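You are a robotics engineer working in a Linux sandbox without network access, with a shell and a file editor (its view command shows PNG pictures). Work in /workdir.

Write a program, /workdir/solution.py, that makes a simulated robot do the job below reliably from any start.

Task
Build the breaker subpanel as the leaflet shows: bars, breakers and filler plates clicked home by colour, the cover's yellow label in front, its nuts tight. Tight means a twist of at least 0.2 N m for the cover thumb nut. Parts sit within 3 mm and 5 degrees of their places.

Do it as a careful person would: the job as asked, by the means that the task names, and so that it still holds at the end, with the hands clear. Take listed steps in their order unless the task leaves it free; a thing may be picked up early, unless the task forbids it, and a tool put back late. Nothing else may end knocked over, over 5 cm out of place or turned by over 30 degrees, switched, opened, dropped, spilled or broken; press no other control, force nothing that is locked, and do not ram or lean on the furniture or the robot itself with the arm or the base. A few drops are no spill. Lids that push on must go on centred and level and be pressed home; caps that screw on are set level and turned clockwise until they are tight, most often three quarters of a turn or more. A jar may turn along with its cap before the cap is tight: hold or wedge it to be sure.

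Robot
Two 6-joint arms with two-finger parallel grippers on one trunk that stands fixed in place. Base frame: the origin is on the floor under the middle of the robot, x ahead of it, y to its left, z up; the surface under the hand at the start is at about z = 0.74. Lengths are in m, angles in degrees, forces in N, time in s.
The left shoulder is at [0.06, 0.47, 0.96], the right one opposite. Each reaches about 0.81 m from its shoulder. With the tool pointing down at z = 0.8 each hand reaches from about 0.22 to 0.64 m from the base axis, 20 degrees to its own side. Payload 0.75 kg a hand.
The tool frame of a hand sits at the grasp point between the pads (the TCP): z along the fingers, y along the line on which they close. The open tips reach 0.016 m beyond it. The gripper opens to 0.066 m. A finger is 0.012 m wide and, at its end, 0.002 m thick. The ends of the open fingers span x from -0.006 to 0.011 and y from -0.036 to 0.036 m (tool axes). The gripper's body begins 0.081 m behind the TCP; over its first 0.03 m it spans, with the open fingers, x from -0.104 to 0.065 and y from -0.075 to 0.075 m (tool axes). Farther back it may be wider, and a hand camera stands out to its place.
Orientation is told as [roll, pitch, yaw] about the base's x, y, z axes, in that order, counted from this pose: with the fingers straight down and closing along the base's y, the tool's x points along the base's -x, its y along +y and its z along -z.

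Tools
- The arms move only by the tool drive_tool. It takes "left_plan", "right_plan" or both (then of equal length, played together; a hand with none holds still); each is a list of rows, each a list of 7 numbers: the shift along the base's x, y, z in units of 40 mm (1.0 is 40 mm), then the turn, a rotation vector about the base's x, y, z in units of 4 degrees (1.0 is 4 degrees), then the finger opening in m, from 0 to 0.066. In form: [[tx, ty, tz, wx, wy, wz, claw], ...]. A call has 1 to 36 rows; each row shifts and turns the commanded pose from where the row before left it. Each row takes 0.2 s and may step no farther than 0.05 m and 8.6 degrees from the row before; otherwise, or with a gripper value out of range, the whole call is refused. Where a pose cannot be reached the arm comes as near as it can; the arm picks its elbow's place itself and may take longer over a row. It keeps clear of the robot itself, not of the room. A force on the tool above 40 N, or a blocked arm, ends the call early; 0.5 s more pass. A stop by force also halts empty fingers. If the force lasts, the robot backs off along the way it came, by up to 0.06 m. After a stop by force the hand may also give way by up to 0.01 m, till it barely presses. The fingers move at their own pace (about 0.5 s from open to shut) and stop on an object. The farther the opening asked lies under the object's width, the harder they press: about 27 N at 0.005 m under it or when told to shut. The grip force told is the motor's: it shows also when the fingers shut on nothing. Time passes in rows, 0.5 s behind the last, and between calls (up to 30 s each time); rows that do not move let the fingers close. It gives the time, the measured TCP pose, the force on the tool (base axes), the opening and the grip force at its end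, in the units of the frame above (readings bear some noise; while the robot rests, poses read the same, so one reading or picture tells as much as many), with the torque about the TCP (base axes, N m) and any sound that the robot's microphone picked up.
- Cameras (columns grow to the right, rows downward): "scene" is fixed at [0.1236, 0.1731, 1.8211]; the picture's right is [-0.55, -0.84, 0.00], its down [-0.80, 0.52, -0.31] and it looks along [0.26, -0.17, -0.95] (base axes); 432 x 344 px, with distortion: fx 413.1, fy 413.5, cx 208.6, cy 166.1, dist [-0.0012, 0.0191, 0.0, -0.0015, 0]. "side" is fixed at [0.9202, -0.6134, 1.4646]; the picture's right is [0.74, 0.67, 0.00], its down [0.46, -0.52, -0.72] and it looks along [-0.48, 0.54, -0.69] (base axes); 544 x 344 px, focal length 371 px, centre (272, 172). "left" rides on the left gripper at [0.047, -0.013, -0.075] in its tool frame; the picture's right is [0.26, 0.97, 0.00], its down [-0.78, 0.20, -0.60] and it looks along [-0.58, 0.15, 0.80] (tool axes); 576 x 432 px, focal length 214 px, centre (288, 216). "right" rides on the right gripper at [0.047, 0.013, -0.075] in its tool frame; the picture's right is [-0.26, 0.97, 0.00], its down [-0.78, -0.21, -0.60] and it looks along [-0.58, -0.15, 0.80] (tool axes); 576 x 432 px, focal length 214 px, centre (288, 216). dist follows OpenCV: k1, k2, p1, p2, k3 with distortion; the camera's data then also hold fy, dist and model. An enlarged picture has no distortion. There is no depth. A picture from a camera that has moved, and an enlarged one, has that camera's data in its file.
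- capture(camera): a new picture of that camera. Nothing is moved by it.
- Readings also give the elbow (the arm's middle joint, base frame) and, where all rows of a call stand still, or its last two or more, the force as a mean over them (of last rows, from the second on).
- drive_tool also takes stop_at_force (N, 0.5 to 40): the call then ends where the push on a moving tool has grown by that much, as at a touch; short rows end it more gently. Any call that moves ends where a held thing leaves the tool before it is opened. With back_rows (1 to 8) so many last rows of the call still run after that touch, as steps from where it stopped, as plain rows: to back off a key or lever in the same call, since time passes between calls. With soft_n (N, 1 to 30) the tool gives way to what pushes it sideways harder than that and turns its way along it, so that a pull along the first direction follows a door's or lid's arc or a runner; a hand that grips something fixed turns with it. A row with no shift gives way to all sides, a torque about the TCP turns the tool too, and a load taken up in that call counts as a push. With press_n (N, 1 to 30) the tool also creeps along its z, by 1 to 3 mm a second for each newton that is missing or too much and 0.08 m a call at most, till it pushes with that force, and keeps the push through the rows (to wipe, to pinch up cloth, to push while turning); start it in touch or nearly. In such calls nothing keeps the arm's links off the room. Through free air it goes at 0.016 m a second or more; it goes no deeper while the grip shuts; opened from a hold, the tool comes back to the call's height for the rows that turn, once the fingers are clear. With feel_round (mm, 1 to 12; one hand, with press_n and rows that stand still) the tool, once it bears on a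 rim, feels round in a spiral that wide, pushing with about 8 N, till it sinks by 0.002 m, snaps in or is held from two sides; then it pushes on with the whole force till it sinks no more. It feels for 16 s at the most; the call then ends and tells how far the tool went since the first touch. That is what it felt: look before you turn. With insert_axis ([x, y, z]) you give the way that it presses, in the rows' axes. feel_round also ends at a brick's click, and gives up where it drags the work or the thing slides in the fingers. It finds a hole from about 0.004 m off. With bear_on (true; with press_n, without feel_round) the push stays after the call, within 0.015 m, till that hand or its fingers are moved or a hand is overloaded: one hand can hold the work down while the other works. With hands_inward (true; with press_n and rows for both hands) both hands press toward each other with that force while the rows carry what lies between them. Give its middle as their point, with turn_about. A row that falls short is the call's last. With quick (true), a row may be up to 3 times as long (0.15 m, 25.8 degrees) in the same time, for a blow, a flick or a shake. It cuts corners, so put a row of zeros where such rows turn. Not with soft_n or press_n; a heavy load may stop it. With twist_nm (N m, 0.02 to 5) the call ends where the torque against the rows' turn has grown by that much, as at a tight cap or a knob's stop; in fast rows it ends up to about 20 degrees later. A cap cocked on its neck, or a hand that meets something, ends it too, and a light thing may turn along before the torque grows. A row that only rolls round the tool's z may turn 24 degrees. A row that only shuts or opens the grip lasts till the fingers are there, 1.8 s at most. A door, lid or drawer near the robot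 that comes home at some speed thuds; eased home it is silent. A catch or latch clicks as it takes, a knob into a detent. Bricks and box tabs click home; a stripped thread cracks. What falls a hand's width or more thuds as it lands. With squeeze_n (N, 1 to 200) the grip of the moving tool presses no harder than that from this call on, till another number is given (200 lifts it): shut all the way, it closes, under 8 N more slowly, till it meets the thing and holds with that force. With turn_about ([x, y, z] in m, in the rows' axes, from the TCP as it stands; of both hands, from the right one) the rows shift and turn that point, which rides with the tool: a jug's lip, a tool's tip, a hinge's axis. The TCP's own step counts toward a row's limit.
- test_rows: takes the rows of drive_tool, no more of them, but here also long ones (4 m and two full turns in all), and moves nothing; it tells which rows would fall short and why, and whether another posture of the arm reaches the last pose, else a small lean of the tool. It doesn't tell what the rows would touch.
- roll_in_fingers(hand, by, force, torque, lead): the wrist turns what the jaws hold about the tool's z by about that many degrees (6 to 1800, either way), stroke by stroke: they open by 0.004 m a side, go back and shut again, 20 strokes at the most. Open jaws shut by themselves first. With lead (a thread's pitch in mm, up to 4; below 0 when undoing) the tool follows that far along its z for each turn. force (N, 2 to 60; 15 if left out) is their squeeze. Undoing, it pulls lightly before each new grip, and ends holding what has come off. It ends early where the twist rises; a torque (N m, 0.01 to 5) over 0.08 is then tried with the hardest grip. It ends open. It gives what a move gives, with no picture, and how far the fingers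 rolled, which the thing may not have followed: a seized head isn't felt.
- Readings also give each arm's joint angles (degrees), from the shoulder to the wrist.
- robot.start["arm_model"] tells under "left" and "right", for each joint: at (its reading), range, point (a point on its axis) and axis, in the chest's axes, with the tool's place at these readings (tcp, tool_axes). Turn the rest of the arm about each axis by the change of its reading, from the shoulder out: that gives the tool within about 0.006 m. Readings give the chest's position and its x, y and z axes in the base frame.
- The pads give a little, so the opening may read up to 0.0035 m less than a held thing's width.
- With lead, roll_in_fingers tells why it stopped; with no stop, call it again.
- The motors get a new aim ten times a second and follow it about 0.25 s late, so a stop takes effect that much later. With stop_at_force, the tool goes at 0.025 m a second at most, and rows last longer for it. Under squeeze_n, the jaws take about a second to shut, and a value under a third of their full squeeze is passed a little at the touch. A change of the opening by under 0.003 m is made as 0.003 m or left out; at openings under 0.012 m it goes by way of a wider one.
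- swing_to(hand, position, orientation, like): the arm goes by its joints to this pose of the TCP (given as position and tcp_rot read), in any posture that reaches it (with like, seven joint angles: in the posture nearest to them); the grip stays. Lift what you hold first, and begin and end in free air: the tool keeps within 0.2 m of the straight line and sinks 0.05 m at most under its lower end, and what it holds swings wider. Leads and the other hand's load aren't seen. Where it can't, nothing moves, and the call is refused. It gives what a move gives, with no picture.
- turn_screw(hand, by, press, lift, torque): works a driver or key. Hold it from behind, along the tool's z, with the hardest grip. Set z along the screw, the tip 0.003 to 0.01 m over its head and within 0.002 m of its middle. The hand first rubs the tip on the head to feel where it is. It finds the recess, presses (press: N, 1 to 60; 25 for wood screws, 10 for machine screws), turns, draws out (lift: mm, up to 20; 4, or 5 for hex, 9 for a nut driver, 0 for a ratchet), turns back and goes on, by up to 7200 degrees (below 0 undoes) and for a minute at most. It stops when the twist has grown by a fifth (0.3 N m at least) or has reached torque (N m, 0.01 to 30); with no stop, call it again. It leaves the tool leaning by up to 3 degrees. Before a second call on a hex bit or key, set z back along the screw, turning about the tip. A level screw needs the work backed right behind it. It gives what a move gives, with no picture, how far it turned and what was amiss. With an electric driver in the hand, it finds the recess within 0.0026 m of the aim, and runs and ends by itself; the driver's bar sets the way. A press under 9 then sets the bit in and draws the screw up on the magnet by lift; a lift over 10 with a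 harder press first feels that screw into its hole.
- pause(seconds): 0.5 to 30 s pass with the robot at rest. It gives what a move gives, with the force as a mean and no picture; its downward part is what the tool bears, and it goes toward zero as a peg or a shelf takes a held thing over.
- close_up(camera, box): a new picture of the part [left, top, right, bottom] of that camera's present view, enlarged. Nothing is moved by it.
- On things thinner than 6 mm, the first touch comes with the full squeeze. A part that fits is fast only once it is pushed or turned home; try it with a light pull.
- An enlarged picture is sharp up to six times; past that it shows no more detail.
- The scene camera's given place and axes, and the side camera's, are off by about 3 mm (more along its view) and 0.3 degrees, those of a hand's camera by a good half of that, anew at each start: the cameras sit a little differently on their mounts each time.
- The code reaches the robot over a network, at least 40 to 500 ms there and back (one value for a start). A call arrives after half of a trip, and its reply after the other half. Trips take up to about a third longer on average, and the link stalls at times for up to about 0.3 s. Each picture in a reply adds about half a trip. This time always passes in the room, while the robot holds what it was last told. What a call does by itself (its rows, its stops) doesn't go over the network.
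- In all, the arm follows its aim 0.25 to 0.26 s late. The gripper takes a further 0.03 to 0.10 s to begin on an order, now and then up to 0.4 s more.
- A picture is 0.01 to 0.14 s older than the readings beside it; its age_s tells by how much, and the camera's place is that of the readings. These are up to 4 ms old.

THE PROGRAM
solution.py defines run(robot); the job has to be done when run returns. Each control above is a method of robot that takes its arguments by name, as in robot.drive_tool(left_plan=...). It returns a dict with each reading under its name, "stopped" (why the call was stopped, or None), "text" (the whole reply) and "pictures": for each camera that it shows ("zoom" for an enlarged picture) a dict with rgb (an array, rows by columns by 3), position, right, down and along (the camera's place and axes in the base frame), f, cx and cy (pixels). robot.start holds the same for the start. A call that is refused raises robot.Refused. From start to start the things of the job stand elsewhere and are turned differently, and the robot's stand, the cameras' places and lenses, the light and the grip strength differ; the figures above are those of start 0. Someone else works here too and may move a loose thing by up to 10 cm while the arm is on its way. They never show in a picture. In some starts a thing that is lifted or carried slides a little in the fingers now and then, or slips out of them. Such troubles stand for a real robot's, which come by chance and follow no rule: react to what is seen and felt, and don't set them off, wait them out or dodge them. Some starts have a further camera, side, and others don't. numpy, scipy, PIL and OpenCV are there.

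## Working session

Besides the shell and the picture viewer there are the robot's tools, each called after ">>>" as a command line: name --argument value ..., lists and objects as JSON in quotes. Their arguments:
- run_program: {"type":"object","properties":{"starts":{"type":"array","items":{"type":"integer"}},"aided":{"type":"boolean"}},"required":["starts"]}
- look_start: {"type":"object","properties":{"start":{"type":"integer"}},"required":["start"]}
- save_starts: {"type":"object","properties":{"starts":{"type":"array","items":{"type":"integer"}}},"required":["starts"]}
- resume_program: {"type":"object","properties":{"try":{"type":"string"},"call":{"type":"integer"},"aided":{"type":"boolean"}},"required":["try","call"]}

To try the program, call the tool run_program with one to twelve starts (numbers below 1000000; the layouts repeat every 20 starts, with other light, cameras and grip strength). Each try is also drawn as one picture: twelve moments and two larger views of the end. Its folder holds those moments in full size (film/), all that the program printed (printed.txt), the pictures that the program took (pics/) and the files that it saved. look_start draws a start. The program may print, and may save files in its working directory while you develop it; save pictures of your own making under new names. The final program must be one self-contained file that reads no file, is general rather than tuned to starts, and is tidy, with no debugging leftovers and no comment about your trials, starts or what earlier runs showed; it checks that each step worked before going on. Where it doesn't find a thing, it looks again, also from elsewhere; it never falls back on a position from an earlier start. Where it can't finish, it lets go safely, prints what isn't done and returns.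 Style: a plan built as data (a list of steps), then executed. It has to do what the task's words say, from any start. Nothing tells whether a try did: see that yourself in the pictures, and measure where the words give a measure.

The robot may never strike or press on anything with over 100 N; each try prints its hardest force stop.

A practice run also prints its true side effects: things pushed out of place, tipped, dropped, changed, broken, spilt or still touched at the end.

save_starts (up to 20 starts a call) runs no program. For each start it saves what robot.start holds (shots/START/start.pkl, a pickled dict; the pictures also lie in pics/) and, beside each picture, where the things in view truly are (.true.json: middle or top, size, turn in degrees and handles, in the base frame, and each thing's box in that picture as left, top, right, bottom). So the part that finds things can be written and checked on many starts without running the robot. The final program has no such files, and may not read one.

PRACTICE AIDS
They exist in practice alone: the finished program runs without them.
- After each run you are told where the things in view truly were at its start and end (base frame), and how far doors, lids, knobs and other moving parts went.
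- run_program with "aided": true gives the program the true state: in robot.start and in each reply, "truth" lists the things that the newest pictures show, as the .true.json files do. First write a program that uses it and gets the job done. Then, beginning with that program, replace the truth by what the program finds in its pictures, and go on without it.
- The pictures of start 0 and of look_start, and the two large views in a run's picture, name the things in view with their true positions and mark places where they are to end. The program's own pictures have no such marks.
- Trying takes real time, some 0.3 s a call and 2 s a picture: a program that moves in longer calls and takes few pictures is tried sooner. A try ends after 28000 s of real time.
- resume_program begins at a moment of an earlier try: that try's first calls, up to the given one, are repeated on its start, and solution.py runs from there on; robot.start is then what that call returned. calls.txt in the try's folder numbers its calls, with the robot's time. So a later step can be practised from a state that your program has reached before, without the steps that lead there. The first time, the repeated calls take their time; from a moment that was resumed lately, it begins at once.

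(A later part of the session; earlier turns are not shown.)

```bash
cd /workdir && grep -v "pic \|look share\|short\|^press\|^slow" runs/023_start3/log.txt | cut -c1-230 | head -120
```

```text
stock: searched [('bar', 'white'), ('bar', 'green'), ('main', 'yellow')] 20 have 20 [('steel cover', True, array([  -5.2, -320.4,   21.3])), ('white bar', True, array([-170.3,   99.5,    9.0])), ('blue breaker', True, array([ 69.8
sight steel cover share 0.85 n 592 like 0.85 [ 0.4 -0.9 -0.5] [-0.1  0.0  0.1]
      TRUE panel cover [  -5.0 -320.0   21.0] yaw -90.0 tilt 0 foot 12
land [-0.3 -0.9  0.7]
gripped 38.6 expected 39.2
in hand share 0.82 n 427 [ 0.3 -0.0 -0.0] [-0.4  0.2  0.0] at [-0.7  1.0 87.4] [-0.3  0.6 -0.0] w 38.6
      TRUE panel cover [-1.0  0.0 98.0] yaw -90.0 tilt 1 foot 87
land [-0.9 -0.3  0.2]
lowered [-0.7 -0.7 -0.3] [0.0 0.1 0.1]
      TRUE panel cover [-1.0 -1.0 63.0] yaw -90.0 tilt 0 foot 54

HOP silver nut U cost 9 right w 25.6 lean 0 0 [-173.2 -160.3    0.0] [ -89.0 -134.0   56.0] t 100.0
sight silver nut share 0.97 n 34 like 0.81 [ 0.1  1.3 -0.4] [-0.0  0.0 -0.0]
      TRUE cover thumb nut [-173.0 -160.0    7.0] yaw -90.0 tilt 0 foot 0
land [-0.2 -0.3 -1.0]
gripped 24.1 expected 25.6
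in hand share 0.74 n 23 [ 1.0 -0.4 -0.4] [-0.8  0.2  0.3] at [ -88.6 -133.4   88.2] [-0.7  0.6 45.4] w 24.1
      TRUE cover thumb nut [ -89.0 -135.0   96.0] yaw -90.0 tilt 0 foot 89
land [-0.4  0.2  1.3]
lowered [0.6 1.2 4.6] [ 0.4 -0.1 -0.2]
sight silver nut share 0.79 n 19 like 0.88 [-0.1  1.0 -0.3] [-0.4  0.3 -0.0]
      TRUE cover thumb nut [ -89.0 -134.0   69.0] yaw -90.0 tilt 0 foot 62
RESULT silver nut [0.5 2.3 4.3] [-0.0  0.2 -0.2]
stroke 525.0 277.5 0.0
turned 0 tw 0.12 ok 1 i 33/33 [ 0.3  0.9 -0.2] [-0.8 -0.0 -1.6] [-0.1  1.1 -1.9] [-0.13, -0.01, 0.01] w 24.1 M [0.05, -0.22, 0.1] G 32.9  148.5
turned 248 tw 0.12 ok 1 i 33/33 [0.2 0.7 1.0] [-0.3  0.2  0.0] [-0.1  1.7 -0.6] [-0.22, 0.02, 0.01] w 24.4 M [-0.23, 0.01, 0.04] G 33.2  171.5
turned 495 tw 0.12 ok 1 i 33/33 [-0.6 -0.6  0.6] [-0.5 -0.5  1.0] [-0.0  1.1  0.8] [-0.11, 0.0, 0.01] w 24.8 M [-0.17, 0.11, 0.0] G 32.8  194.1
turned 742 tw 0.12 ok 1 i 33/33 [0.8 0.4 0.7] [0.5 0.0 0.7] [-0.1  2.3  0.1] [-0.16, 0.04, 0.02] w 24.8 M [-0.11, -0.17, 0.09] G 33.1  216.6
turned 990 tw 0.12 ok 1 i 33/33 [0.4 0.7 1.4] [0.4 0.2 0.4] [-0.2  2.0 -0.1] [-0.21, 0.03, 0.06] w 24.4 M [-0.23, 0.03, 0.05] G 33.0  238.3
turned 1238 tw 0.12 ok 1 i 33/33 [-0.3  0.2  1.0] [-0.4  0.2  1.3] [-0.1  1.6  0.4] [-0.25, 0.12, -0.03] w 24.4 M [-0.2, -0.03, 0.03] G 32.8  262.9
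turned 1485 tw 0.12 ok 1 i 33/33 [-0.1  0.2  0.4] [-0.2  0.1  0.6] [-0.1  1.7 -0.0] [-0.23, 0.14, 0.02] w 24.8 M [-0.24, 0.02, 0.07] G 32.7  285.8
      TRUE cover thumb nut [ -89.0 -135.0   65.0] yaw -15.0 tilt 0 foot 58
turned 1732 tw 0.12 ok 1 i 33/33 [-0.7 -0.1  1.2] [-0.5  0.1  1.7] [0.0 1.3 0.9] [-0.34, 0.13, 0.0] w 24.8 M [-0.05, -0.23, 0.11] G 33.0  310.6
      TRUE cover thumb nut [ -89.0 -135.0   64.0] yaw 98.0 tilt 0 foot 57
turned 1980 tw 0.12 ok 1 i 33/33 [-1.2  0.3  0.4] [-0.9  0.6  1.2] [0.3 0.6 0.3] [-0.36, 0.13, -0.02] w 24.4 M [-0.15, -0.1, 0.04] G 33.0  335.2
      TRUE cover thumb nut [ -89.0 -135.0   63.0] yaw -150.0 tilt 0 foot 56
   heard/stopped None stopped in row 12 (right hand): the torque grew by the amount asked; the commanded pose is now the measured one []
turned 2228 tw 0.12 ok 0 i 10/33 [ 0.3 -0.1  0.8] [ 0.3 -0.1  1.2] [-1.4  0.5  1.2] [-0.3, 0.15, 0.03] w 24.1 M [0.06, -0.21, -0.29] G 33.2  353.0
      TRUE cover thumb nut [ -89.0 -135.0   63.0] yaw 133.0 tilt 0 foot 56
   heard/stopped None stopped in row 2 (right hand): the torque grew by the amount asked; the commanded pose is now the measured one []
turned 2302 tw 0.12 ok 0 i 0/33 [-1.2 -1.2 -2.4] [-1.8 -1.5 -1.2] [-1.0  0.2  0.7] [-0.01, -0.1, 0.01] w 24.8 M [-0.14, 0.03, -0.23] G 33.0  363.5
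      TRUE cover thumb nut [ -90.0 -135.0   63.0] yaw 139.0 tilt 0 foot 56
   heard/stopped None stopped in row 4 (right hand): the torque grew by the amount asked; the commanded pose is now the measured one []
turned 2302 tw 0.15 ok 0 i 3/33 [ 0.7  1.0 -0.2] [1.4 1.5 1.3] [ 1.2 -0.5  1.8] [-0.01, -0.27, 0.06] w 24.1 M [0.16, -0.28, -0.14] G 32.8  373.0
      TRUE cover thumb nut [ -89.0 -134.0   63.0] yaw 132.0 tilt 0 foot 56
   heard/stopped None stopped in row 5 (right hand): the torque grew by the amount asked; the commanded pose is now the measured one []
turned 2302 tw 0.20 ok 0 i 3/33 [-0.3 -0.7 -3.4] [-0.8 -0.9 -2.1] [-1.5  0.7 -1.1] [-0.12, -0.06, 0.1] w 24.4 M [0.11, -0.21, -0.16] G 33.0  383.2
      TRUE cover thumb nut [ -90.0 -135.0   63.0] yaw 127.0 tilt 0 foot 56
   heard/stopped None stopped in row 3 (right hand): the torque grew by the amount asked; the commanded pose is now the measured one []
turned 2302 tw 0.20 ok 0 i 0/33 [ 0.0 -1.6 -2.2] [-0.3 -1.8 -1.7] [-0.9 -0.1 -0.7] [-0.29, 0.09, 0.07] w 24.8 M [-0.19, 0.13, -0.2] G 33.0  392.3
      TRUE cover thumb nut [ -90.0 -135.0   63.0] yaw 127.0 tilt 0 foot 56
   heard/stopped None stopped in row 3 (right hand): the torque grew by the amount asked; the commanded pose is now the measured one []
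turned 2302 tw 0.25 ok 0 i 0/33 [ 1.4  0.6 -1.2] [2.0 1.2 0.3] [ 4.4 -0.9  0.7] [-0.08, 0.02, 0.03] w 24.1 M [-0.26, 0.11, -0.17] G 33.0  401.1
      TRUE cover thumb nut [ -90.0 -134.0   63.0] yaw 126.0 tilt 0 foot 56
   heard/stopped None stopped in row 3 (right hand): the torque grew by the amount asked; the commanded pose is now the measured one []
turned 2302 tw 0.30 ok 0 i 1/33 [-2.2  0.4 -0.5] [-2.4  0.4 -0.8] [-1.8  0.7 -0.5] [0.03, 0.11, -0.02] w 24.8 M [-0.02, -0.09, -0.16] G 33.2  409.7
      TRUE cover thumb nut [ -90.0 -134.0   63.0] yaw 126.0 tilt 0 foot 56
   heard/stopped None stopped in row 21 (right hand): the held thing left the tool; the commanded pose is now the measured one []
turned 2302 tw 0.40 ok 0 i 20/33 [-0.4  0.3 -1.5] [ 0.0 -0.1 -1.2] [-14.8  -5.6   0.5] [0.11, -0.15, 0.11] w 0.0 M [0.12, -0.17, 0.02] G 25.9  425.4
   heard/stopped None stopped in row 4 (right hand): the force on the tool passed its limit at 43 N (the readings are from after the stop); the commanded pose is now the measured one []
      TRUE cover thumb nut [ -86.0 -132.0   63.0] yaw 124.0 tilt 0 foot 56
      TRUE cover thumb nut [ -77.0 -123.0   63.0] yaw 129.0 tilt 0 foot 56
ROLL {'by': 120, 'lead': 0.8, 'torque': 0.3, 'force': 25} clock: 461.1 | left_position: [0.1965, 0.6645, 1.0225] | left_tcp_rot: [-0.2, -0.9, 54.9] | left_contact_force: [1.0, -0.4, -0.2] | left_mean force: [0.19, 0.05, 0.04] | le
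      TRUE cover thumb nut [ -77.0 -123.0   63.0] yaw 130.0 tilt 0 foot 56
sight silver nut share 0.14 n 3 like 0.21 [-0.1 -0.0  0.1] [ 0.0 -0.1  0.0]
      TRUE cover thumb nut [ -73.0 -122.0   63.0] yaw 130.0 tilt 0 foot 56

HOP silver nut U cost 14 right w 25.6 lean 35 35 [-173.1 -218.2    0.0] [  89.0 -134.0   56.0] t 466.9
sight silver nut share 0.14 n 6 like 0.11 [2.8 2.1 0.0] [0.0 0.0 0.0]
      TRUE cover thumb nut [-157.0 -209.0    7.0] yaw -89.0 tilt 0 foot 0
PRINT silver nut: it is not where it was; looking again
follow 0.14 [ 5.8 -7.1  0.0] [0.0 0.0 0.5]
stock: searched [('bar', 'green'), ('main', 'yellow'), ('breaker', 'red')] 15 have 18 [('red breaker', True, array([-34.9, 376.4,  34.1])), ('orange filler', True, array([-157.0, -382.9,   13.8])), ('blue breaker', True, array([ 7

HOP silver nut U cost 14 right w 25.6 lean 35 35 [-157.3 -208.9    0.0] [  89.0 -134.0   56.0] t 484.0
sight silver nut share 0.91 n 34 like 0.71 [-0.4  1.6 -0.6] [-0.1 -0.0 -0.0]
      TRUE cover thumb nut [-157.0 -209.0    7.0] yaw -89.0 tilt 0 foot 0
land [ 0.1 -0.9 -1.2]
gripped 24.1 expected 25.6
in hand share 0.73 n 25 [ 0.6 -0.6 -0.4] [-0.1  0.1  0.1] at [  88.6 -135.3   87.2] [ 0.1  0.5 29.8] w 24.1
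      TRUE cover thumb nut [  88.0 -136.0   96.0] yaw 165.0 tilt 0 foot 88
land [-0.9  0.1 -0.6]
lowered [-0.8 -0.2 -1.5] [ 0.0  0.1 -0.2]
sight silver nut share 0.81 n 21 like 0.30 [-0.0  0.0 -0.4] [-0.1  0.2 -0.0]
      TRUE cover thumb nut [  88.0 -135.0   63.0] yaw 165.0 tilt 0 foot 56
RESULT silver nut [-0.8 -0.2 -1.8] [-0.1  0.4 -0.2]
stroke 442.5 345.0 39.99999999999999
turned 0 tw 0.12 ok 1 i 13/13 [ 0.9 -1.3  0.7] [ 0.9 -1.4  0.3] [ 0.6 -0.9  0.0] [0.14, -0.19, -0.14] w 24.1 M [0.13, -0.13, 0.19] G 32.8  557.2
turned 98 tw 0.12 ok 1 i 13/13 [-0.2 -0.9  0.4] [ 0.1 -0.8  0.8] [ 0.1 -0.2  0.0] [-0.02, 0.08, 0.01] w 0.0 M [0.24, -0.07, 0.11] G 26.0  570.8
turned 195 tw 0.12 ok 1 i 13/13 [-0.5 -1.1  1.8] [ 0.6 -1.0  0.7] [ 0.1 -0.1  0.3] [-0.05, -0.25, -0.11] w 0.0 M [0.18, -0.07, 0.15] G 25.9  584.6
turned 292 tw 0.12 ok 1 i 13/13 [1.0 0.0 2.0] [ 1.0 -0.2  1.9] [ 0.6 -0.8  1.7] [-0.13, 0.08, 0.14] w 0.0 M [0.19, -0.06, 0.11] G 26.0  597.1
turned 390 tw 0.12 ok 1 i 13/13 [ 0.7 -0.9  1.3] [ 0.8 -0.9  1.3] [-1.1 -1.5  0.3] [-0.06, 0.14, 0.14] w 0.0 M [0.18, -0.12, 0.2] G 25.3  609.7
turned 488 tw 0.12 ok 1 i 13/13 [ 0.5 -0.7  1.1] [ 0.5 -0.7  1.1] [ 0.1  0.3 -0.7] [-0.07, 0.2, 0.15] w 0.0 M [0.19, -0.03, 0.15] G 25.5  622.4
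turned 585 tw 0.12 ok 1 i 13/13 [ 2.2 -1.8  1.0] [ 1.2 -2.0 -1.1] [-0.4  0.1  0.3] [-0.02, 0.09, 0.03] w 0.0 M [0.14, -0.09, 0.17] G 25.8  636.0
turned 682 tw 0.12 ok 1 i 13/13 [ 0.7 -0.8  0.5] [ 0.7 -0.8  0.6] [ 0.1 -0.5  0.5] [0.03, -0.23, -0.14] w 0.0 M [0.2, -0.02, 0.17] G 25.3  649.7
turned 780 tw 0.12 ok 1 i 13/13 [ 0.7 -1.1  0.2] [ 0.3 -1.2 -1.0] [0.3 0.3 0.2] [0.11, -0.13, -0.19] w 0.0 M [0.15, -0.05, 0.16] G 25.7  663.5
turned 878 tw 0.12 ok 1 i 13/13 [ 0.4 -0.2  1.2] [ 0.5 -0.3  1.2] [-0.1 -0.2  1.1] [-0.03, 0.02, 0.03] w 0.0 M [0.18, -0.06, 0.2] G 25.2  677.2
turned 975 tw 0.12 ok 1 i 13/13 [-0.0 -0.7  0.7] [-0.0 -0.7  0.6] [-0.0 -0.1  0.9] [-0.03, 0.05, 0.03] w 0.0 M [0.14, -0.01, 0.09] G 25.8  690.3
turned 1072 tw 0.12 ok 1 i 13/13 [ 0.2 -1.0  1.3] [ 0.2 -1.1  0.8] [-1.3 -0.4  0.5] [0.0, -0.27, -0.1] w 0.0 M [0.2, -0.09, 0.17] G 26.4  704.0
turned 1170 tw 0.12 ok 1 i 13/13 [-0.6 -1.1 -0.6] [ 0.8 -0.7  0.4] [ 0.2 -0.1  0.3] [-0.07, 0.1, 0.01] w 0.0 M [0.21, -0.04, 0.15] G 25.9  717.1
turned 1268 tw 0.12 ok 1 i 13/13 [ 0.2 -0.8  1.7] [ 0.7 -1.0  1.5] [ 0.7 -0.2  0.1] [-0.12, 0.14, 0.13] w 0.0 M [0.15, -0.12, 0.16] G 26.1  729.6
turned 1365 tw 0.12 ok 1 i 13/13 [ 0.1 -0.8  0.8] [ 0.4 -0.8  0.9] [ 0.4 -1.6 -0.1] [-0.02, -0.23, -0.08] w 0.0 M [0.23, -0.04, 0.12] G 26.2  743.3
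turned 1462 tw 0.12 ok 1 i 13/13 [ 0.2 -0.9  0.9] [ 0.3 -1.2  0.7] [ 0.3 -1.0  0.2] [-0.03, -0.21, -0.08] w 0.0 M [0.11, -0.15, 0.17] G 25.6  756.4
turned 1560 tw 0.12 ok 1 i 13/13 [ 1.1 -1.6  1.2] [ 1.2 -1.7  0.9] [ 1.1 -0.8  0.5] [-0.01, -0.23, -0.13] w 0.0 M [0.1, -0.11, 0.18] G 26.0  770.0
turned 1658 tw 0.12 ok 1 i 13/13 [-0.0 -0.6  1.1] [ 0.1 -0.7  0.8] [-0.0 -0.7  0.8] [0.0, 0.04, -0.01] w 0.0 M [0.13, -0.09, 0.18] G 25.9  783.6
turned 1755 tw 0.12 ok 1 i 13/13 [-0.6 -1.3  0.9] [-0.4 -1.3  0.5] [ 0.2 -0.8  1.3] [0.04, 0.0, -0.07] w 0.0 M [0.2, -0.03, 0.16] G 25.6  798.7
turned 1852 tw 0.12 ok 1 i 13/13 [ 0.1 -0.7  0.8] [ 0.3 -0.8  0.3] [-0.3 -1.0  1.0] [0.01, -0.06, -0.06] w 0.0 M [0.16, -0.09, 0.17] G 25.8  813.7
turned 1950 tw 0.12 ok 1 i 13/13 [ 0.2 -0.5  0.5] [ 0.4 -0.5  0.6] [-0.2  0.2 -0.1] [-0.03, 0.06, 0.03] w 0.0 M [0.07, -0.11, 0.15] G 25.5  828.7
turned 2048 tw 0.12 ok 1 i 13/13 [ 0.9 -0.9  0.2] [ 0.9 -0.9  0.3] [ 0.3 -0.9  0.1] [-0.01, -0.28, -0.12] w 0.0 M [0.17, -0.12, 0.14] G 25.7  843.8
turned 2145 tw 0.12 ok 1 i 13/13 [ 0.0 -1.4  0.9] [ 0.7 -0.9  0.5] [ 0.2 -0.6  1.0] [-0.09, 0.18, 0.14] w 0.0 M [0.08, -0.15, 0.18] G 26.1  857.7
turned 2242 tw 0.12 ok 1 i 13/13 [-0.2 -0.8  0.3] [ 0.1 -0.8  1.1] [0.4 0.3 1.9] [0.0, 0.08, 0.02] w 0.0 M [0.15, -0.14, 0.2] G 26.0  872.8
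turned 2340 tw 0.12 ok 1 i 13/13 [ 1.6 -1.7  0.5] [ 1.6 -1.8  0.4] [ 0.9 -0.3 -0.6] [-0.15, 0.19, 0.15] w 0.0 M [0.05, -0.15, 0.18] G 25.9  886.9
turned 2438 tw 0.12 ok 1 i 13/13 [ 0.7 -0.9 -0.2] [ 0.8 -0.9 -0.3] [ 0.2 -0.5 -0.4] [-0.02, -0.04, 0.01] w 0.0 M [0.16, -0.06, 0.2] G 25.9  902.0
turned 2535 tw 0.12 ok 1 i 13/13 [ 0.3 -1.0  0.5] [ 0.3 -1.1  0.3] [ 0.3 -2.0  1.1] [-0.03, -0.24, -0.11] w 0.0 M [0.12, -0.1, 0.2] G 26.0  917.0
turned 2632 tw 0.12 ok 1 i 13/13 [ 0.3 -0.6  0.7] [ 0.5 -0.5  0.8] [ 0.4 -0.3  1.3] [-0.02, 0.04, 0.01] w 0.0 M [0.16, -0.02, 0.09] G 26.2  932.0
turned 2730 tw 0.15 ok 1 i 13/13 [ 1.2 -0.2  1.4] [ 0.5 -0.6 -0.4] [ 0.8 -0.5 -0.0] [-0.01, 0.01, -0.01] w 0.0 M [0.07, -0.2, 0.2] G 26.0  947.0
turned 2730 tw 0.20 ok 1 i 13/13 [ 1.0 -0.1  1.2] [ 0.3 -0.5 -0.1] [ 0.3 -0.5 -0.2] [0.02, -0.05, -0.02] w 0.0 M [0.12, -0.03, 0.1] G 25.8  962.0
turned 2730 tw 0.20 ok 1 i 13/13 [ 0.6 -0.3  0.4] [ 0.7 -1.0 -0.8] [ 0.7 -0.1 -0.8] [0.02, -0.01, 0.03] w 0.0 M [0.13, -0.02, 0.15] G 25.8  977.3
turned 2730 tw 0.25 ok 1 i 13/13 [ 1.4 -0.4  0.4] [ 1.4 -0.6  0.3] [-0.0 -0.2  0.4] [0.02, -0.19, -0.19] w 0.0 M [0.16, -0.07, 0.14] G 26.0  991.6
turned 2730 tw 0.30 ok 1 i 13/13 [ 0.8 -0.3  0.5] [ 0.9 -0.5  0.2] [ 0.2 -0.6 -0.0] [-0.04, 0.1, 0.05] w 0.0 M [0.2, -0.05, 0.15] G 25.9  1005.5
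```

```bash
cd /workdir && tail -12 runs/023_start1/log.txt | cut -c1-200; echo; grep -v "pic \|look share\|short\|^press\|^slow\|^turned" runs/023_start20/log.txt | cut -c1-200 | head -70
```

```text
      short [ 0.2  1.6  0.9  0.2 -0.6 -3.7] n 3 s 0.527 [ 0.0  0.2  0.1  0.2 -0.0 -0.1]
land [ 4.2 -0.1 14.2]
Traceback (most recent call last):
  File "solution.py", line 1834, in run
    job.move(part,hop,step)
    ~~~~~~~~^^^^^^^^^^^^^^^
  File "solution.py", line 1579, in move
    held = self.fetch(part, hop)
  File "solution.py", line 1497, in fetch
    raise Setback("the fingers do not get to it")
<run_path>.Setback: the fingers do not get to it


stock: searched [('bar', 'white'), ('bar', 'green'), ('main', 'yellow')] 20 have 20 [('steel cover', True, array([  -5.1, -319.4,   21.3])), ('blue breaker', True, array([ 70.0, 184.9,  34.1])), ('blu
sight steel cover share 0.86 n 588 like 0.85 [-1.5 -0.9 -1.9] [ 0.0 -0.0  0.1]
      TRUE panel cover [  -5.0 -320.0   21.0] yaw -90.0 tilt 0 foot 12
land [-1.3  0.3 -1.9]
land [1.0 0.2 0.7]
gripped 38.6 expected 39.2
in hand share 0.85 n 481 [-0.2 -0.2  0.0] [ 0.3 -0.0  0.1] at [-1.5  0.2 87.9] [0.1 0.2 0.1] w 38.6
      TRUE panel cover [-1.0  0.0 98.0] yaw -90.0 tilt 0 foot 88
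land [-1.8  1.3  0.2]
land [-0.5 -1.0 -1.3]
lowered [-0.7 -0.2  0.2] [ 0.1  0.2 -0.1]
      TRUE panel cover [ 0.0 -1.0 63.0] yaw -90.0 tilt 0 foot 54

HOP silver nut U cost 9 right w 25.6 lean 0 0 [-173.1 -217.9   -0.0] [ -89.0 -134.0   56.0] t 98.4
sight silver nut share 0.96 n 34 like 0.80 [ 0.2  0.1 -0.3] [-0.0  0.0  0.0]
      TRUE cover thumb nut [-173.0 -218.0    7.0] yaw -90.0 tilt 0 foot 0
land [-0.8 -0.1 -0.5]
gripped 24.4 expected 25.6
in hand share 0.78 n 22 [-0.1  0.6  0.1] [-0.5  1.4  0.3] at [ -89.4 -131.8   87.3] [ 0.1  1.5 45.2] w 24.4
      TRUE cover thumb nut [ -90.0 -133.0   96.0] yaw -90.0 tilt 0 foot 89
land [-0.5 -0.4 -1.5]
lowered [0.2 1.2 4.2] [ 0.3 -0.1  0.0]
sight silver nut share 0.80 n 19 like 0.87 [ 0.5 -0.2  0.0] [-0.1  0.3 -0.0]
      TRUE cover thumb nut [ -89.0 -134.0   69.0] yaw -90.0 tilt 0 foot 62
RESULT silver nut [0.7 0.9 4.2] [0.2 0.2 0.0]
stroke 532.5 285.0 0.0
      TRUE cover thumb nut [ -89.0 -135.0   64.0] yaw -13.0 tilt 0 foot 57
      TRUE cover thumb nut [ -89.0 -135.0   63.0] yaw 99.0 tilt 0 foot 56
   heard/stopped None stopped in row 27 (right hand): the torque grew by the amount asked; the commanded pose is now the measured one []
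      TRUE cover thumb nut [ -89.0 -135.0   63.0] yaw -96.0 tilt 0 foot 56
   heard/stopped None stopped in row 3 (right hand): the torque grew by the amount asked; the commanded pose is now the measured one []
      TRUE cover thumb nut [ -89.0 -135.0   63.0] yaw -88.0 tilt 0 foot 56
   heard/stopped None stopped in row 3 (right hand): the torque grew by the amount asked; the commanded pose is now the measured one []
      TRUE cover thumb nut [ -89.0 -135.0   63.0] yaw -95.0 tilt 0 foot 56
   heard/stopped None stopped in row 4 (right hand): the torque grew by the amount asked; the commanded pose is now the measured one []
      TRUE cover thumb nut [ -89.0 -135.0   63.0] yaw -98.0 tilt 0 foot 56
   heard/stopped None stopped in row 4 (right hand): the torque grew by the amount asked; the commanded pose is now the measured one []
      TRUE cover thumb nut [ -89.0 -135.0   63.0] yaw -99.0 tilt 0 foot 56
   heard/stopped None stopped in row 4 (right hand): the torque grew by the amount asked; the commanded pose is now the measured one []
      TRUE cover thumb nut [ -89.0 -135.0   63.0] yaw -100.0 tilt 0 foot 56
   heard/stopped None stopped in row 17 (right hand): the held thing left the tool; the commanded pose is now the measured one []
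      TRUE cover thumb nut [ -93.0 -137.0   63.0] yaw -102.0 tilt 0 foot 56
   heard/stopped None stopped in row 14 (right hand): the held thing left the tool; the commanded pose is now the measured one []
      TRUE cover thumb nut [ -90.0 -135.0   63.0] yaw -109.0 tilt 0 foot 56
      TRUE cover thumb nut [ -92.0 -135.0   63.0] yaw -115.0 tilt 0 foot 56
ROLL {'by': 120, 'lead': 0.8, 'torque': 0.3, 'force': 25} clock: 461.0 | left_position: [0.1957, 0.6657, 1.0236] | left_tcp_rot: [0.3, -0.9, 54.8] | left_contact_force: [-0.7, 0.5, 0.2] | left_mean fo
      TRUE cover thumb nut [ -90.0 -135.0   63.0] yaw -114.0 tilt 0 foot 56
sight silver nut share 0.77 n 20 like 0.64 [-0.2  0.0 -0.7] [-0.1  0.1 -0.0]
      TRUE cover thumb nut [ -90.0 -135.0   63.0] yaw -114.0 tilt 0 foot 56

HOP silver nut U cost 11 right w 25.6 lean 20 20 [-173.1 -159.9   -0.0] [  89.0 -134.0   56.0] t 465.8
sight silver nut share 0.95 n 35 like 0.74 [-1.5 -0.0 -0.4] [-0.0  0.0  0.0]
      TRUE cover thumb nut [-175.0 -161.0    7.0] yaw -90.0 tilt 0 foot 0
land [-2.3 -2.4 -3.0]
land [-0.3  0.4 -0.5]
gripped 24.8 expected 25.6
   heard/stopped None stopped in row 7 (right hand): the held thing left the tool; the commanded pose is now the measured one []
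slip at [-175.1 -159.9   93.3]
PRINT silver nut: it has slipped out; looking again
follow 0.79 [-1.1 -1.2  0.0] [-0.0 -0.0 -0.1]
stock: searched [] 0 have 18 []

HOP silver nut U cost 10 right w 25.6 lean 20 20 [-176.4 -154.5   93.3] [  89.0 -134.0   56.0] t 487.2
sight silver nut share 0.05 n 1 like 0.17 [-1.2  0.5 -0.1] [-0.0 -0.0 -0.0]
PRINT silver nut: it is not where it was; looking again
follow 0.78 [-0.1 -0.0  0.0] [-0.0 -0.0 -0.0]
stock: searched [] 0 have 18 []

HOP silver nut U cost 10 right w 25.6 lean 20 20 [-176.5 -154.3   93.3] [  89.0 -134.0   56.0] t 507.5
sight silver nut share 0.05 n 2 like 0.15 [-1.6  0.2 -0.1] [-0.0  0.0  0.0]
```

```bash
cd /workdir && for s in 0 40; do echo == $s; grep "^slow\|TRUE cover thumb\|^turned 2\|^stroke\|HOP\|heard" runs/023_start$s/log.txt | cut -c1-170 | sed 's/the commanded pose is now.*//; s/cover thumb nut//' ; done | head -190
```

```text
== 0
HOP silver nut U cost 9 right w 25.6 lean 0 0 [-173.0 -217.6   -0.0] [ -89.0 -134.0   56.0] t 90.8
      TRUE  [-173.0 -218.0    7.0] yaw -90.0 tilt 0 foot 0
      TRUE  [ -89.0 -134.0   96.0] yaw -90.0 tilt 0 foot 89
      TRUE  [ -89.0 -134.0   69.0] yaw -90.0 tilt 0 foot 62
stroke 525.0 285.0 0.0
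turned 240 tw 0.20 ok 1 i 32/32 [0.2 0.7 1.0] [0.5 0.3 1.1] [-0.2  1.9  0.4] [-0.11, 0.15, -0.02] w 24.2 M [0.23, -0.04, -0.03] G 27.1  156.2
      TRUE  [ -89.0 -134.0   64.0] yaw 151.0 tilt 0 foot 57
      TRUE  [ -89.0 -134.0   63.0] yaw -88.0 tilt 0 foot 56
   heard/stopped None stopped in row 3 (right hand): the torque grew by the amount asked; 
turned 2160 tw 0.20 ok 0 i 1/32 [0.3 0.6 0.4] [0.3 0.5 0.7] [0.1 0.5 0.5] [-0.22, 0.21, -0.03] w 24.4 M [-0.08, 0.13, -0.16] G 27.8  308.5
      TRUE  [ -89.0 -134.0   63.0] yaw -99.0 tilt 0 foot 56
   heard/stopped None stopped in row 3 (right hand): the torque grew by the amount asked; 
turned 2168 tw 0.20 ok 0 i 2/32 [-0.6 -0.2 -1.8] [-0.1  0.7 -0.4] [-1.3  0.7  0.1] [0.08, 0.02, -0.03] w 24.4 M [0.12, -0.2, -0.13] G 26.4  315.9
      TRUE  [ -89.0 -134.0   63.0] yaw -99.0 tilt 0 foot 56
   heard/stopped None stopped in row 3 (right hand): the torque grew by the amount asked; 
turned 2182 tw 0.15 ok 0 i 1/32 [-0.3 -0.6 -2.2] [-0.7 -1.0 -1.9] [-1.0  0.2 -0.4] [-0.24, 0.18, -0.03] w 24.4 M [0.22, -0.05, -0.18] G 27.5  323.6
      TRUE  [ -89.0 -135.0   63.0] yaw -99.0 tilt 0 foot 56
   heard/stopped None stopped in row 3 (right hand): the torque grew by the amount asked; 
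turned 2182 tw 0.20 ok 0 i 2/32 [-0.6 -0.0 -0.7] [-0.7  0.1 -0.6] [-1.0  0.1 -0.5] [-0.18, 0.25, 0.03] w 24.4 M [0.1, -0.2, -0.07] G 26.7  331.0
      TRUE  [ -89.0 -135.0   63.0] yaw -99.0 tilt 0 foot 56
   heard/stopped None stopped in row 3 (right hand): the torque grew by the amount asked; 
turned 2182 tw 0.20 ok 0 i 1/32 [-0.7 -0.2 -2.3] [-1.2 -0.8 -2.0] [-1.0  0.1 -1.2] [-0.21, 0.23, 0.03] w 24.4 M [0.19, -0.07, -0.22] G 27.3  338.7
      TRUE  [ -89.0 -135.0   63.0] yaw -99.0 tilt 0 foot 56
   heard/stopped None stopped in row 12 (right hand): the torque grew by the amount asked; 
turned 2182 tw 0.25 ok 0 i 10/32 [-0.9 -0.5 -2.1] [-0.1 -0.0 -1.5] [-0.8  0.6 -0.7] [0.21, -0.12, 0.04] w 24.4 M [0.23, -0.09, -0.11] G 26.8  349.4
      TRUE  [ -89.0 -135.0   63.0] yaw -100.0 tilt 0 foot 56
   heard/stopped None stopped in row 32 (right hand): the torque grew by the amount asked; 
turned 2182 tw 0.30 ok 0 i 30/32 [-0.4 -0.2 -2.2] [-1.0 -1.9 -2.1] [-0.5  0.9 -0.6] [-0.15, 0.17, 0.0] w 24.4 M [0.15, -0.03, -0.08] G 27.0  370.0
      TRUE  [ -89.0 -135.0   63.0] yaw -102.0 tilt 0 foot 56
   heard/stopped None stopped in row 21 (right hand): the held thing left the tool; 
turned 2182 tw 0.40 ok 0 i 20/32 [-0.1 -0.8 -2.0] [-0.6 -2.1 -0.3] [-17.1  -4.4   0.4] [0.13, -0.04, -0.05] w 0.0 M [0.04, -0.14, -0.01] G 18.9  389.4
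      TRUE  [ -87.0 -133.0   63.0] yaw -103.0 tilt 0 foot 56
slow 2 [ 0.1 -0.3  1.0] w 25.0 M [0.21, -0.13, 0.14] G 26.7  400.6
slow 4 [-0.1  0.0  1.0] w 24.7 M [0.04, 0.15, 0.11] G 26.5  402.0
slow 6 [-0.1 -0.0  1.3] w 24.7 M [0.11, -0.16, 0.15] G 26.7  403.3
slow 8 [-0.3  0.1  0.8] w 24.4 M [-0.13, 0.04, 0.07] G 27.1  404.8
slow 10 [-0.1  0.2  1.0] w 24.4 M [0.11, -0.21, 0.1] G 26.4  406.1
slow 12 [-0.3  0.0  1.5] w 24.4 M [0.12, -0.21, 0.17] G 26.6  407.5
slow 14 [-0.3  0.1  1.7] w 24.2 M [-0.13, 0.11, 0.21] G 27.2  408.8
slow 16 [-0.3  0.1  2.1] w 24.2 M [0.18, -0.23, 0.25] G 27.3  410.2
slow 18 [-0.4  0.2  2.3] w 24.4 M [-0.2, 0.11, 0.29] G 26.7  411.5
slow 20 [-0.3  0.2  2.4] w 24.4 M [0.24, -0.19, 0.36] G 27.1  412.9
slow 22 [-0.3  0.1  2.3] w 24.4 M [0.22, -0.2, 0.33] G 27.1  414.2
slow 24 [-0.3  0.2  2.1] w 24.7 M [0.06, -0.04, 0.28] G 27.2  415.6
      TRUE  [ -88.0 -135.0   63.0] yaw -104.0 tilt 0 foot 56
      TRUE  [ -90.0 -135.0   63.0] yaw -105.0 tilt 0 foot 56
      TRUE  [ -90.0 -135.0   63.0] yaw -105.0 tilt 0 foot 56
HOP silver nut U cost 11 right w 25.6 lean 20 20 [-173.0 -159.8   -0.0] [  89.0 -134.0   56.0] t 442.3
      TRUE  [-173.0 -160.0    7.0] yaw -90.0 tilt 0 foot 0
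      TRUE  [  88.0 -135.0   97.0] yaw -90.0 tilt 1 foot 90
      TRUE  [  88.0 -135.0   69.0] yaw -93.0 tilt 0 foot 62
stroke 457.5 330.0 19.999999999999993
turned 255 tw 0.20 ok 1 i 17/17 [ 0.0 -0.0  1.9] [ 0.1 -0.0  1.9] [0.1 1.1 1.4] [0.14, -0.24, -0.09] w 24.7 M [0.27, -0.16, 0.12] G 27.1  509.1
      TRUE  [  89.0 -135.0   64.0] yaw -73.0 tilt 0 foot 57
      TRUE  [  88.0 -135.0   64.0] yaw 163.0 tilt 0 foot 57
      TRUE  [  88.0 -135.0   63.0] yaw 36.0 tilt 0 foot 56
turned 2040 tw 0.20 ok 1 i 17/17 [ 0.7 -0.6  2.2] [ 1.1 -0.7  1.3] [-0.4  1.5  1.2] [0.02, -0.04, -0.05] w 25.0 M [0.29, -0.17, 0.28] G 27.0  708.2
      TRUE  [  89.0 -135.0   63.0] yaw -91.0 tilt 0 foot 56
   heard/stopped None stopped in row 7 (right hand): the torque grew by the amount asked; 
turned 2168 tw 0.20 ok 0 i 4/17 [-0.3  0.2  1.2] [ 0.3 -0.0  1.2] [-0.4 -0.5  1.0] [0.1, -0.29, -0.14] w 24.4 M [-0.04, -0.2, -0.26] G 26.9  721.0
      TRUE  [  89.0 -135.0   63.0] yaw -103.0 tilt 0 foot 56
   heard/stopped None stopped in row 3 (right hand): the torque grew by the amount asked; 
turned 2198 tw 0.20 ok 0 i 1/17 [-0.1  1.9 -2.2] [-0.4  0.7 -5.3] [-0.1 -1.7 -4.8] [-0.08, -0.1, 0.02] w 24.4 M [-0.03, -0.28, -0.29] G 27.1  728.9
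      TRUE  [  88.0 -135.0   63.0] yaw -104.0 tilt 0 foot 56
   heard/stopped None stopped in row 3 (right hand): the torque grew by the amount asked; 
turned 2205 tw 0.15 ok 0 i 1/17 [-0.9  2.1 -1.0] [ 0.1  0.6 -5.5] [-0.1 -2.2 -4.5] [0.25, -0.22, -0.16] w 24.4 M [-0.04, -0.26, -0.23] G 27.1  736.2
      TRUE  [  88.0 -135.0   63.0] yaw -104.0 tilt 0 foot 56
turned 2205 tw 0.20 ok 1 i 17/17 [-0.5  2.6 -2.9] [-0.0  1.0 -2.4] [-1.8  1.9 -1.3] [-0.2, 0.05, 0.1] w 24.4 M [0.11, -0.21, 0.17] G 26.8  748.7
      TRUE  [  88.0 -135.0   63.0] yaw -108.0 tilt 0 foot 56
   heard/stopped None stopped in row 3 (right hand): the torque grew by the amount asked; 
turned 2205 tw 0.20 ok 0 i 2/17 [ 0.0 -0.1 -3.0] [-0.1 -0.2 -3.8] [-0.5 -1.8 -3.8] [0.09, -0.36, -0.09] w 24.4 M [0.02, -0.23, -0.19] G 27.1  760.3
      TRUE  [  88.0 -135.0   63.0] yaw -108.0 tilt 0 foot 56
   heard/stopped None stopped in row 3 (right hand): the torque grew by the amount asked; 
turned 2205 tw 0.25 ok 0 i 2/17 [-1.0  1.4 -2.3] [ 0.4 -0.0 -4.3] [-0.8 -2.5 -4.5] [-0.06, -0.12, -0.06] w 24.7 M [0.06, -0.16, -0.07] G 27.3  768.3
      TRUE  [  88.0 -135.0   63.0] yaw -108.0 tilt 0 foot 56
turned 2205 tw 0.30 ok 1 i 17/17 [-0.4 -0.1 -2.7] [ 0.4  0.1 -1.0] [-2.3  2.0 -1.3] [-0.11, 0.08, 0.1] w 24.4 M [0.22, -0.1, 0.15] G 27.4  780.6
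      TRUE  [  88.0 -135.0   63.0] yaw -108.0 tilt 0 foot 56
turned 2205 tw 0.40 ok 1 i 17/17 [-0.3 -0.3  1.9] [0.5 0.1 1.4] [-0.6  1.3  0.7] [-0.24, 0.24, 0.08] w 24.4 M [0.24, -0.12, 0.12] G 27.5  796.7
      TRUE  [  88.0 -135.0   63.0] yaw -109.0 tilt 0 foot 56
slow 2 [ 0.1 -0.2  0.9] w 24.7 M [0.0, 0.21, 0.2] G 27.3  808.1
slow 4 [ 0.1 -0.3  1.0] w 24.7 M [-0.02, 0.15, 0.23] G 27.7  809.5
slow 6 [ 0.2 -0.3  0.4] w 24.4 M [-0.02, 0.26, 0.18] G 27.1  810.8
slow 8 [ 0.2 -0.2  0.7] w 24.4 M [-0.01, 0.19, 0.08] G 27.0  812.2
slow 10 [ 0.2 -0.3  0.9] w 24.4 M [0.01, 0.17, 0.16] G 26.7  813.5
slow 12 [-0.1 -0.6  1.2] w 24.4 M [0.04, 0.2, 0.26] G 27.1  814.9
slow 14 [-0.0 -0.6  1.6] w 24.2 M [-0.05, 0.14, 0.31] G 26.6  816.2
slow 16 [-0.2 -0.6  1.7] w 24.4 M [0.1, 0.03, 0.31] G 27.2  817.6
slow 18 [-0.2 -0.7  2.2] w 24.4 M [-0.01, 0.18, 0.4] G 27.2  819.0
slow 20 [-0.4 -0.7  2.1] w 24.7 M [-0.04, 0.26, 0.4] G 26.9  820.3
slow 22 [-0.3 -1.0  1.7] w 24.7 M [-0.15, 0.23, 0.33] G 27.1  821.7
slow 24 [-0.1 -0.7  2.0] w 24.7 M [-0.02, 0.16, 0.36] G 26.9  823.2
      TRUE  [  89.0 -135.0   63.0] yaw -111.0 tilt 0 foot 56
      TRUE  [  89.0 -135.0   63.0] yaw -111.0 tilt 0 foot 56
== 40
HOP silver nut U cost 9 right w 25.6 lean 0 0 [-173.0 -218.2   -0.0] [ -89.0 -134.0   56.0] t 85.7
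      TRUE  [-173.0 -218.0    7.0] yaw -90.0 tilt 0 foot 0
      TRUE  [ -88.0 -134.0   96.0] yaw -90.0 tilt 0 foot 89
      TRUE  [ -89.0 -134.0   69.0] yaw -90.0 tilt 0 foot 62
stroke 525.0 285.0 0.0
      TRUE  [ -90.0 -135.0   68.0] yaw -165.0 tilt 0 foot 61
      TRUE  [ -90.0 -135.0   67.0] yaw 139.0 tilt 0 foot 60
      TRUE  [ -90.0 -135.0   65.0] yaw 128.0 tilt 0 foot 58
turned 2100 tw 0.15 ok 1 i 32/32 [-1.3  0.7 -0.0] [-0.8 -0.3 -1.9] [-1.4  0.4 -3.0] [0.43, -0.23, 0.0] w 24.6 M [0.21, -0.13, 0.03] G 33.1  315.4
      TRUE  [ -90.0 -135.0   64.0] yaw -113.0 tilt 0 foot 57
turned 2100 tw 0.20 ok 1 i 32/32 [0.3 1.1 0.9] [0.3 1.0 1.0] [-1.5  1.5  0.2] [-0.16, -0.05, 0.03] w 24.4 M [-0.08, 0.29, 0.0] G 33.1  334.8
      TRUE  [ -89.0 -135.0   63.0] yaw 6.0 tilt 0 foot 56
   heard/stopped None stopped in row 15 (right hand): the torque grew by the amount asked; 
turned 2100 tw 0.20 ok 0 i 14/32 [0.1 1.0 1.1] [-0.0  0.9  1.4] [-1.2  0.1  1.0] [-0.13, -0.08, 0.01] w 24.4 M [0.08, -0.06, -0.16] G 33.2  350.6
      TRUE  [ -89.0 -134.0   63.0] yaw -98.0 tilt 0 foot 56
   heard/stopped None stopped in row 3 (right hand): the torque grew by the amount asked; 
turned 2100 tw 0.25 ok 0 i 2/32 [-1.1 -0.2 -1.4] [-1.1 -0.6  0.4] [-0.5 -0.2  0.7] [-0.44, 0.15, 0.0] w 24.4 M [0.07, -0.16, -0.24] G 33.4  359.9
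      TRUE  [ -90.0 -135.0   63.0] yaw -101.0 tilt 0 foot 56
   heard/stopped None stopped in row 4 (right hand): the torque grew by the amount asked; 
turned 2100 tw 0.30 ok 0 i 2/32 [-1.5  0.3 -1.7] [-1.3  0.1 -1.3] [-1.2 -0.1 -0.9] [0.08, 0.01, -0.01] w 24.4 M [0.21, -0.17, -0.16] G 32.6  367.6
      TRUE  [ -90.0 -135.0   63.0] yaw -104.0 tilt 0 foot 56
turned 2100 tw 0.40 ok 1 i 32/32 [-0.7  0.4 -1.7] [0.0 0.8 0.6] [ 0.7 -4.3 -0.1] [-0.02, -0.17, 0.06] w 24.4 M [0.12, -0.13, 0.4] G 32.9  386.4
      TRUE  [ -90.0 -134.0   63.0] yaw -108.0 tilt 0 foot 56
slow 2 [ 0.3 -0.0  1.7] w 24.9 M [0.2, -0.16, 0.22] G 33.0  399.6
slow 4 [0.3 0.1 1.9] w 24.9 M [0.17, -0.09, 0.28] G 33.2  400.9
slow 6 [-0.1  0.1  1.7] w 24.9 M [-0.08, 0.19, 0.26] G 32.9  402.1
slow 8 [-0.1  0.2  1.9] w 24.9 M [0.14, -0.23, 0.31] G 32.8  403.4
slow 10 [-0.2 -0.0  1.4] w 24.6 M [0.03, 0.04, 0.21] G 33.5  404.7
slow 12 [-0.3 -0.1  1.0] w 24.6 M [0.07, 0.04, 0.13] G 32.8  406.0
slow 14 [-0.3 -0.1  0.8] w 24.4 M [0.14, 0.05, 0.18] G 33.2  407.3
slow 16 [-0.2 -0.0  0.6] w 24.4 M [0.01, 0.08, 0.11] G 33.1  408.6
slow 18 [-0.4 -0.1  0.9] w 24.4 M [-0.03, 0.1, 0.14] G 32.9  409.9
slow 20 [-0.3 -0.2  1.6] w 24.1 M [-0.24, 0.11, 0.21] G 33.1  411.2
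slow 22 [-0.3 -0.1  2.1] w 24.1 M [0.08, -0.27, 0.33] G 33.2  412.5
slow 24 [-0.4 -0.2  2.5] w 24.1 M [-0.26, 0.17, 0.41] G 33.1  413.8
      TRUE  [ -90.0 -134.0   63.0] yaw -110.0 tilt 0 foot 56
      TRUE  [ -90.0 -134.0   63.0] yaw -110.0 tilt 0 foot 56
      TRUE  [ -90.0 -134.0   63.0] yaw -110.0 tilt 0 foot 56
HOP silver nut U cost 11 right w 25.6 lean 20 20 [-173.1 -160.3   -0.0] [  89.0 -134.0   56.0] t 434.1
      TRUE  [-173.0 -160.0    7.0] yaw -90.0 tilt 0 foot 0
      TRUE  [  88.0 -134.0   96.0] yaw -89.0 tilt 0 foot 88
      TRUE  [  88.0 -134.0   69.0] yaw -89.0 tilt 0 foot 62
stroke 457.5 330.0 19.999999999999993
turned 255 tw 0.15 ok 1 i 17/17 [0.2 0.1 2.6] [0.7 0.3 1.8] [-0.1  0.5 -1.1] [-0.26, 0.21, 0.04] w 24.6 M [0.36, -0.13, 0.09] G 32.7  508.2
      TRUE  [  88.0 -135.0   64.0] yaw -75.0 tilt 0 foot 57
      TRUE  [  88.0 -135.0   64.0] yaw 159.0 tilt 0 foot 57
      TRUE  [  88.0 -135.0   63.0] yaw 32.0 tilt 0 foot 56
   heard/stopped None stopped in row 19 (right hand): the torque grew by the amount asked; 
turned 2040 tw 0.15 ok 0 i 17/17 [0.4 0.6 2.8] [0.4 0.6 2.8] [0.7 0.2 2.1] [0.03, -0.33, -0.09] w 24.4 M [-0.2, 0.2, -0.21] G 32.9  705.9
      TRUE  [  88.0 -135.0   63.0] yaw -94.0 tilt 0 foot 56
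   heard/stopped None stopped in row 2 (right hand): the torque grew by the amount asked; 
turned 2168 tw 0.15 ok 0 i 0/17 [-0.4 -1.1 -1.8] [-0.0  0.5  2.1] [ 0.6 -0.5  1.4] [-0.21, 0.09, 0.05] w 24.4 M [-0.04, -0.19, -0.28] G 33.1  716.6
      TRUE  [  88.0 -135.0   63.0] yaw -99.0 tilt 0 foot 56
   heard/stopped None stopped in row 3 (right hand): the torque grew by the amount asked; 
turned 2168 tw 0.15 ok 0 i 0/17 [ 0.2  0.3 -2.1] [ 0.8 -0.5 -4.5] [ 0.4 -1.7 -5.8] [0.0, 0.04, 0.08] w 24.4 M [-0.04, -0.2, -0.39] G 33.2  723.1
      TRUE  [  88.0 -135.0   63.0] yaw -101.0 tilt 0 foot 56
turned 2168 tw 0.20 ok 1 i 17/17 [-0.2  0.3 -3.0] [-0.0  0.4 -2.1] [-0.5  0.1 -1.0] [-0.28, 0.37, 0.17] w 24.4 M [0.28, -0.11, 0.22] G 33.6  735.0
      TRUE  [  88.0 -135.0   63.0] yaw -107.0 tilt 0 foot 56
   heard/stopped None stopped in row 3 (right hand): the torque grew by the amount asked; 
turned 2168 tw 0.20 ok 0 i 2/17 [0.6 0.7 1.5] [ 0.5  0.6 -1.2] [ 0.1 -1.6 -1.1] [0.11, -0.24, -0.11] w 24.4 M [-0.04, -0.15, -0.22] G 32.1  746.0
      TRUE  [  88.0 -135.0   63.0] yaw -108.0 tilt 0 foot 56
   heard/stopped None stopped in row 8 (right hand): the torque grew by the amount asked; 
turned 2168 tw 0.25 ok 0 i 7/17 [-0.7  0.6 -2.9] [-0.6  0.3 -5.5] [-3.0 -3.6 -5.5] [-0.15, 0.36, 0.18] w 24.4 M [0.17, -0.1, -0.14] G 32.3  754.4
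      TRUE  [  88.0 -135.0   63.0] yaw -111.0 tilt 0 foot 56
turned 2168 tw 0.30 ok 1 i 17/17 [ 0.0 -0.5 -2.0] [-0.2  0.4 -0.5] [-0.5  0.1  0.1] [-0.19, 0.27, 0.19] w 24.6 M [0.23, -0.09, 0.24] G 33.2  767.4
      TRUE  [  87.0 -135.0   63.0] yaw -112.0 tilt 0 foot 56
turned 2168 tw 0.40 ok 1 i 17/17 [0.7 0.5 1.5] [0.9 0.6 1.7] [-0.0  0.5  1.2] [-0.21, 0.3, 0.14] w 24.6 M [0.23, -0.13, 0.26] G 33.1  783.9
      TRUE  [  88.0 -135.0   63.0] yaw -113.0 tilt 0 foot 56
slow 2 [-0.0 -0.7  1.6] w 24.9 M [0.15, -0.12, 0.19] G 33.6  794.8
slow 4 [-0.2 -0.6  1.3] w 24.9 M [0.05, 0.06, 0.22] G 33.2  796.1
slow 6 [-0.0 -0.8  1.4] w 24.9 M [-0.02, 0.26, 0.28] G 32.8  797.4
slow 8 [-0.1 -0.5  1.2] w 24.6 M [-0.04, 0.28, 0.24] G 32.6  798.7
slow 10 [-0.0 -0.5  0.8] w 24.6 M [0.0, 0.25, 0.21] G 33.2  800.0
slow 12 [-0.2 -0.3  0.9] w 24.4 M [-0.01, 0.24, 0.16] G 33.2  801.2
slow 14 [-0.2 -0.3  0.8] w 24.4 M [0.01, 0.25, 0.15] G 32.9  802.6
slow 16 [-0.2 -0.3  1.2] w 24.4 M [-0.04, 0.26, 0.26] G 33.1  803.9
slow 18 [-0.3 -0.6  1.4] w 24.4 M [-0.09, 0.38, 0.31] G 33.0  805.2
slow 20 [-0.0 -0.8  1.9] w 24.4 M [-0.08, 0.12, 0.31] G 33.2  806.5
slow 22 [-0.2 -0.8  2.5] w 24.4 M [0.02, 0.18, 0.41] G 33.1  807.8
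slow 24 [-0.3 -1.0  2.3] w 24.4 M [0.14, 0.12, 0.41] G 32.9  809.0
      TRUE  [  88.0 -135.0   63.0] yaw -115.0 tilt 0 foot 56
      TRUE  [  88.0 -135.0   63.0] yaw -115.0 tilt 0 foot 56
```

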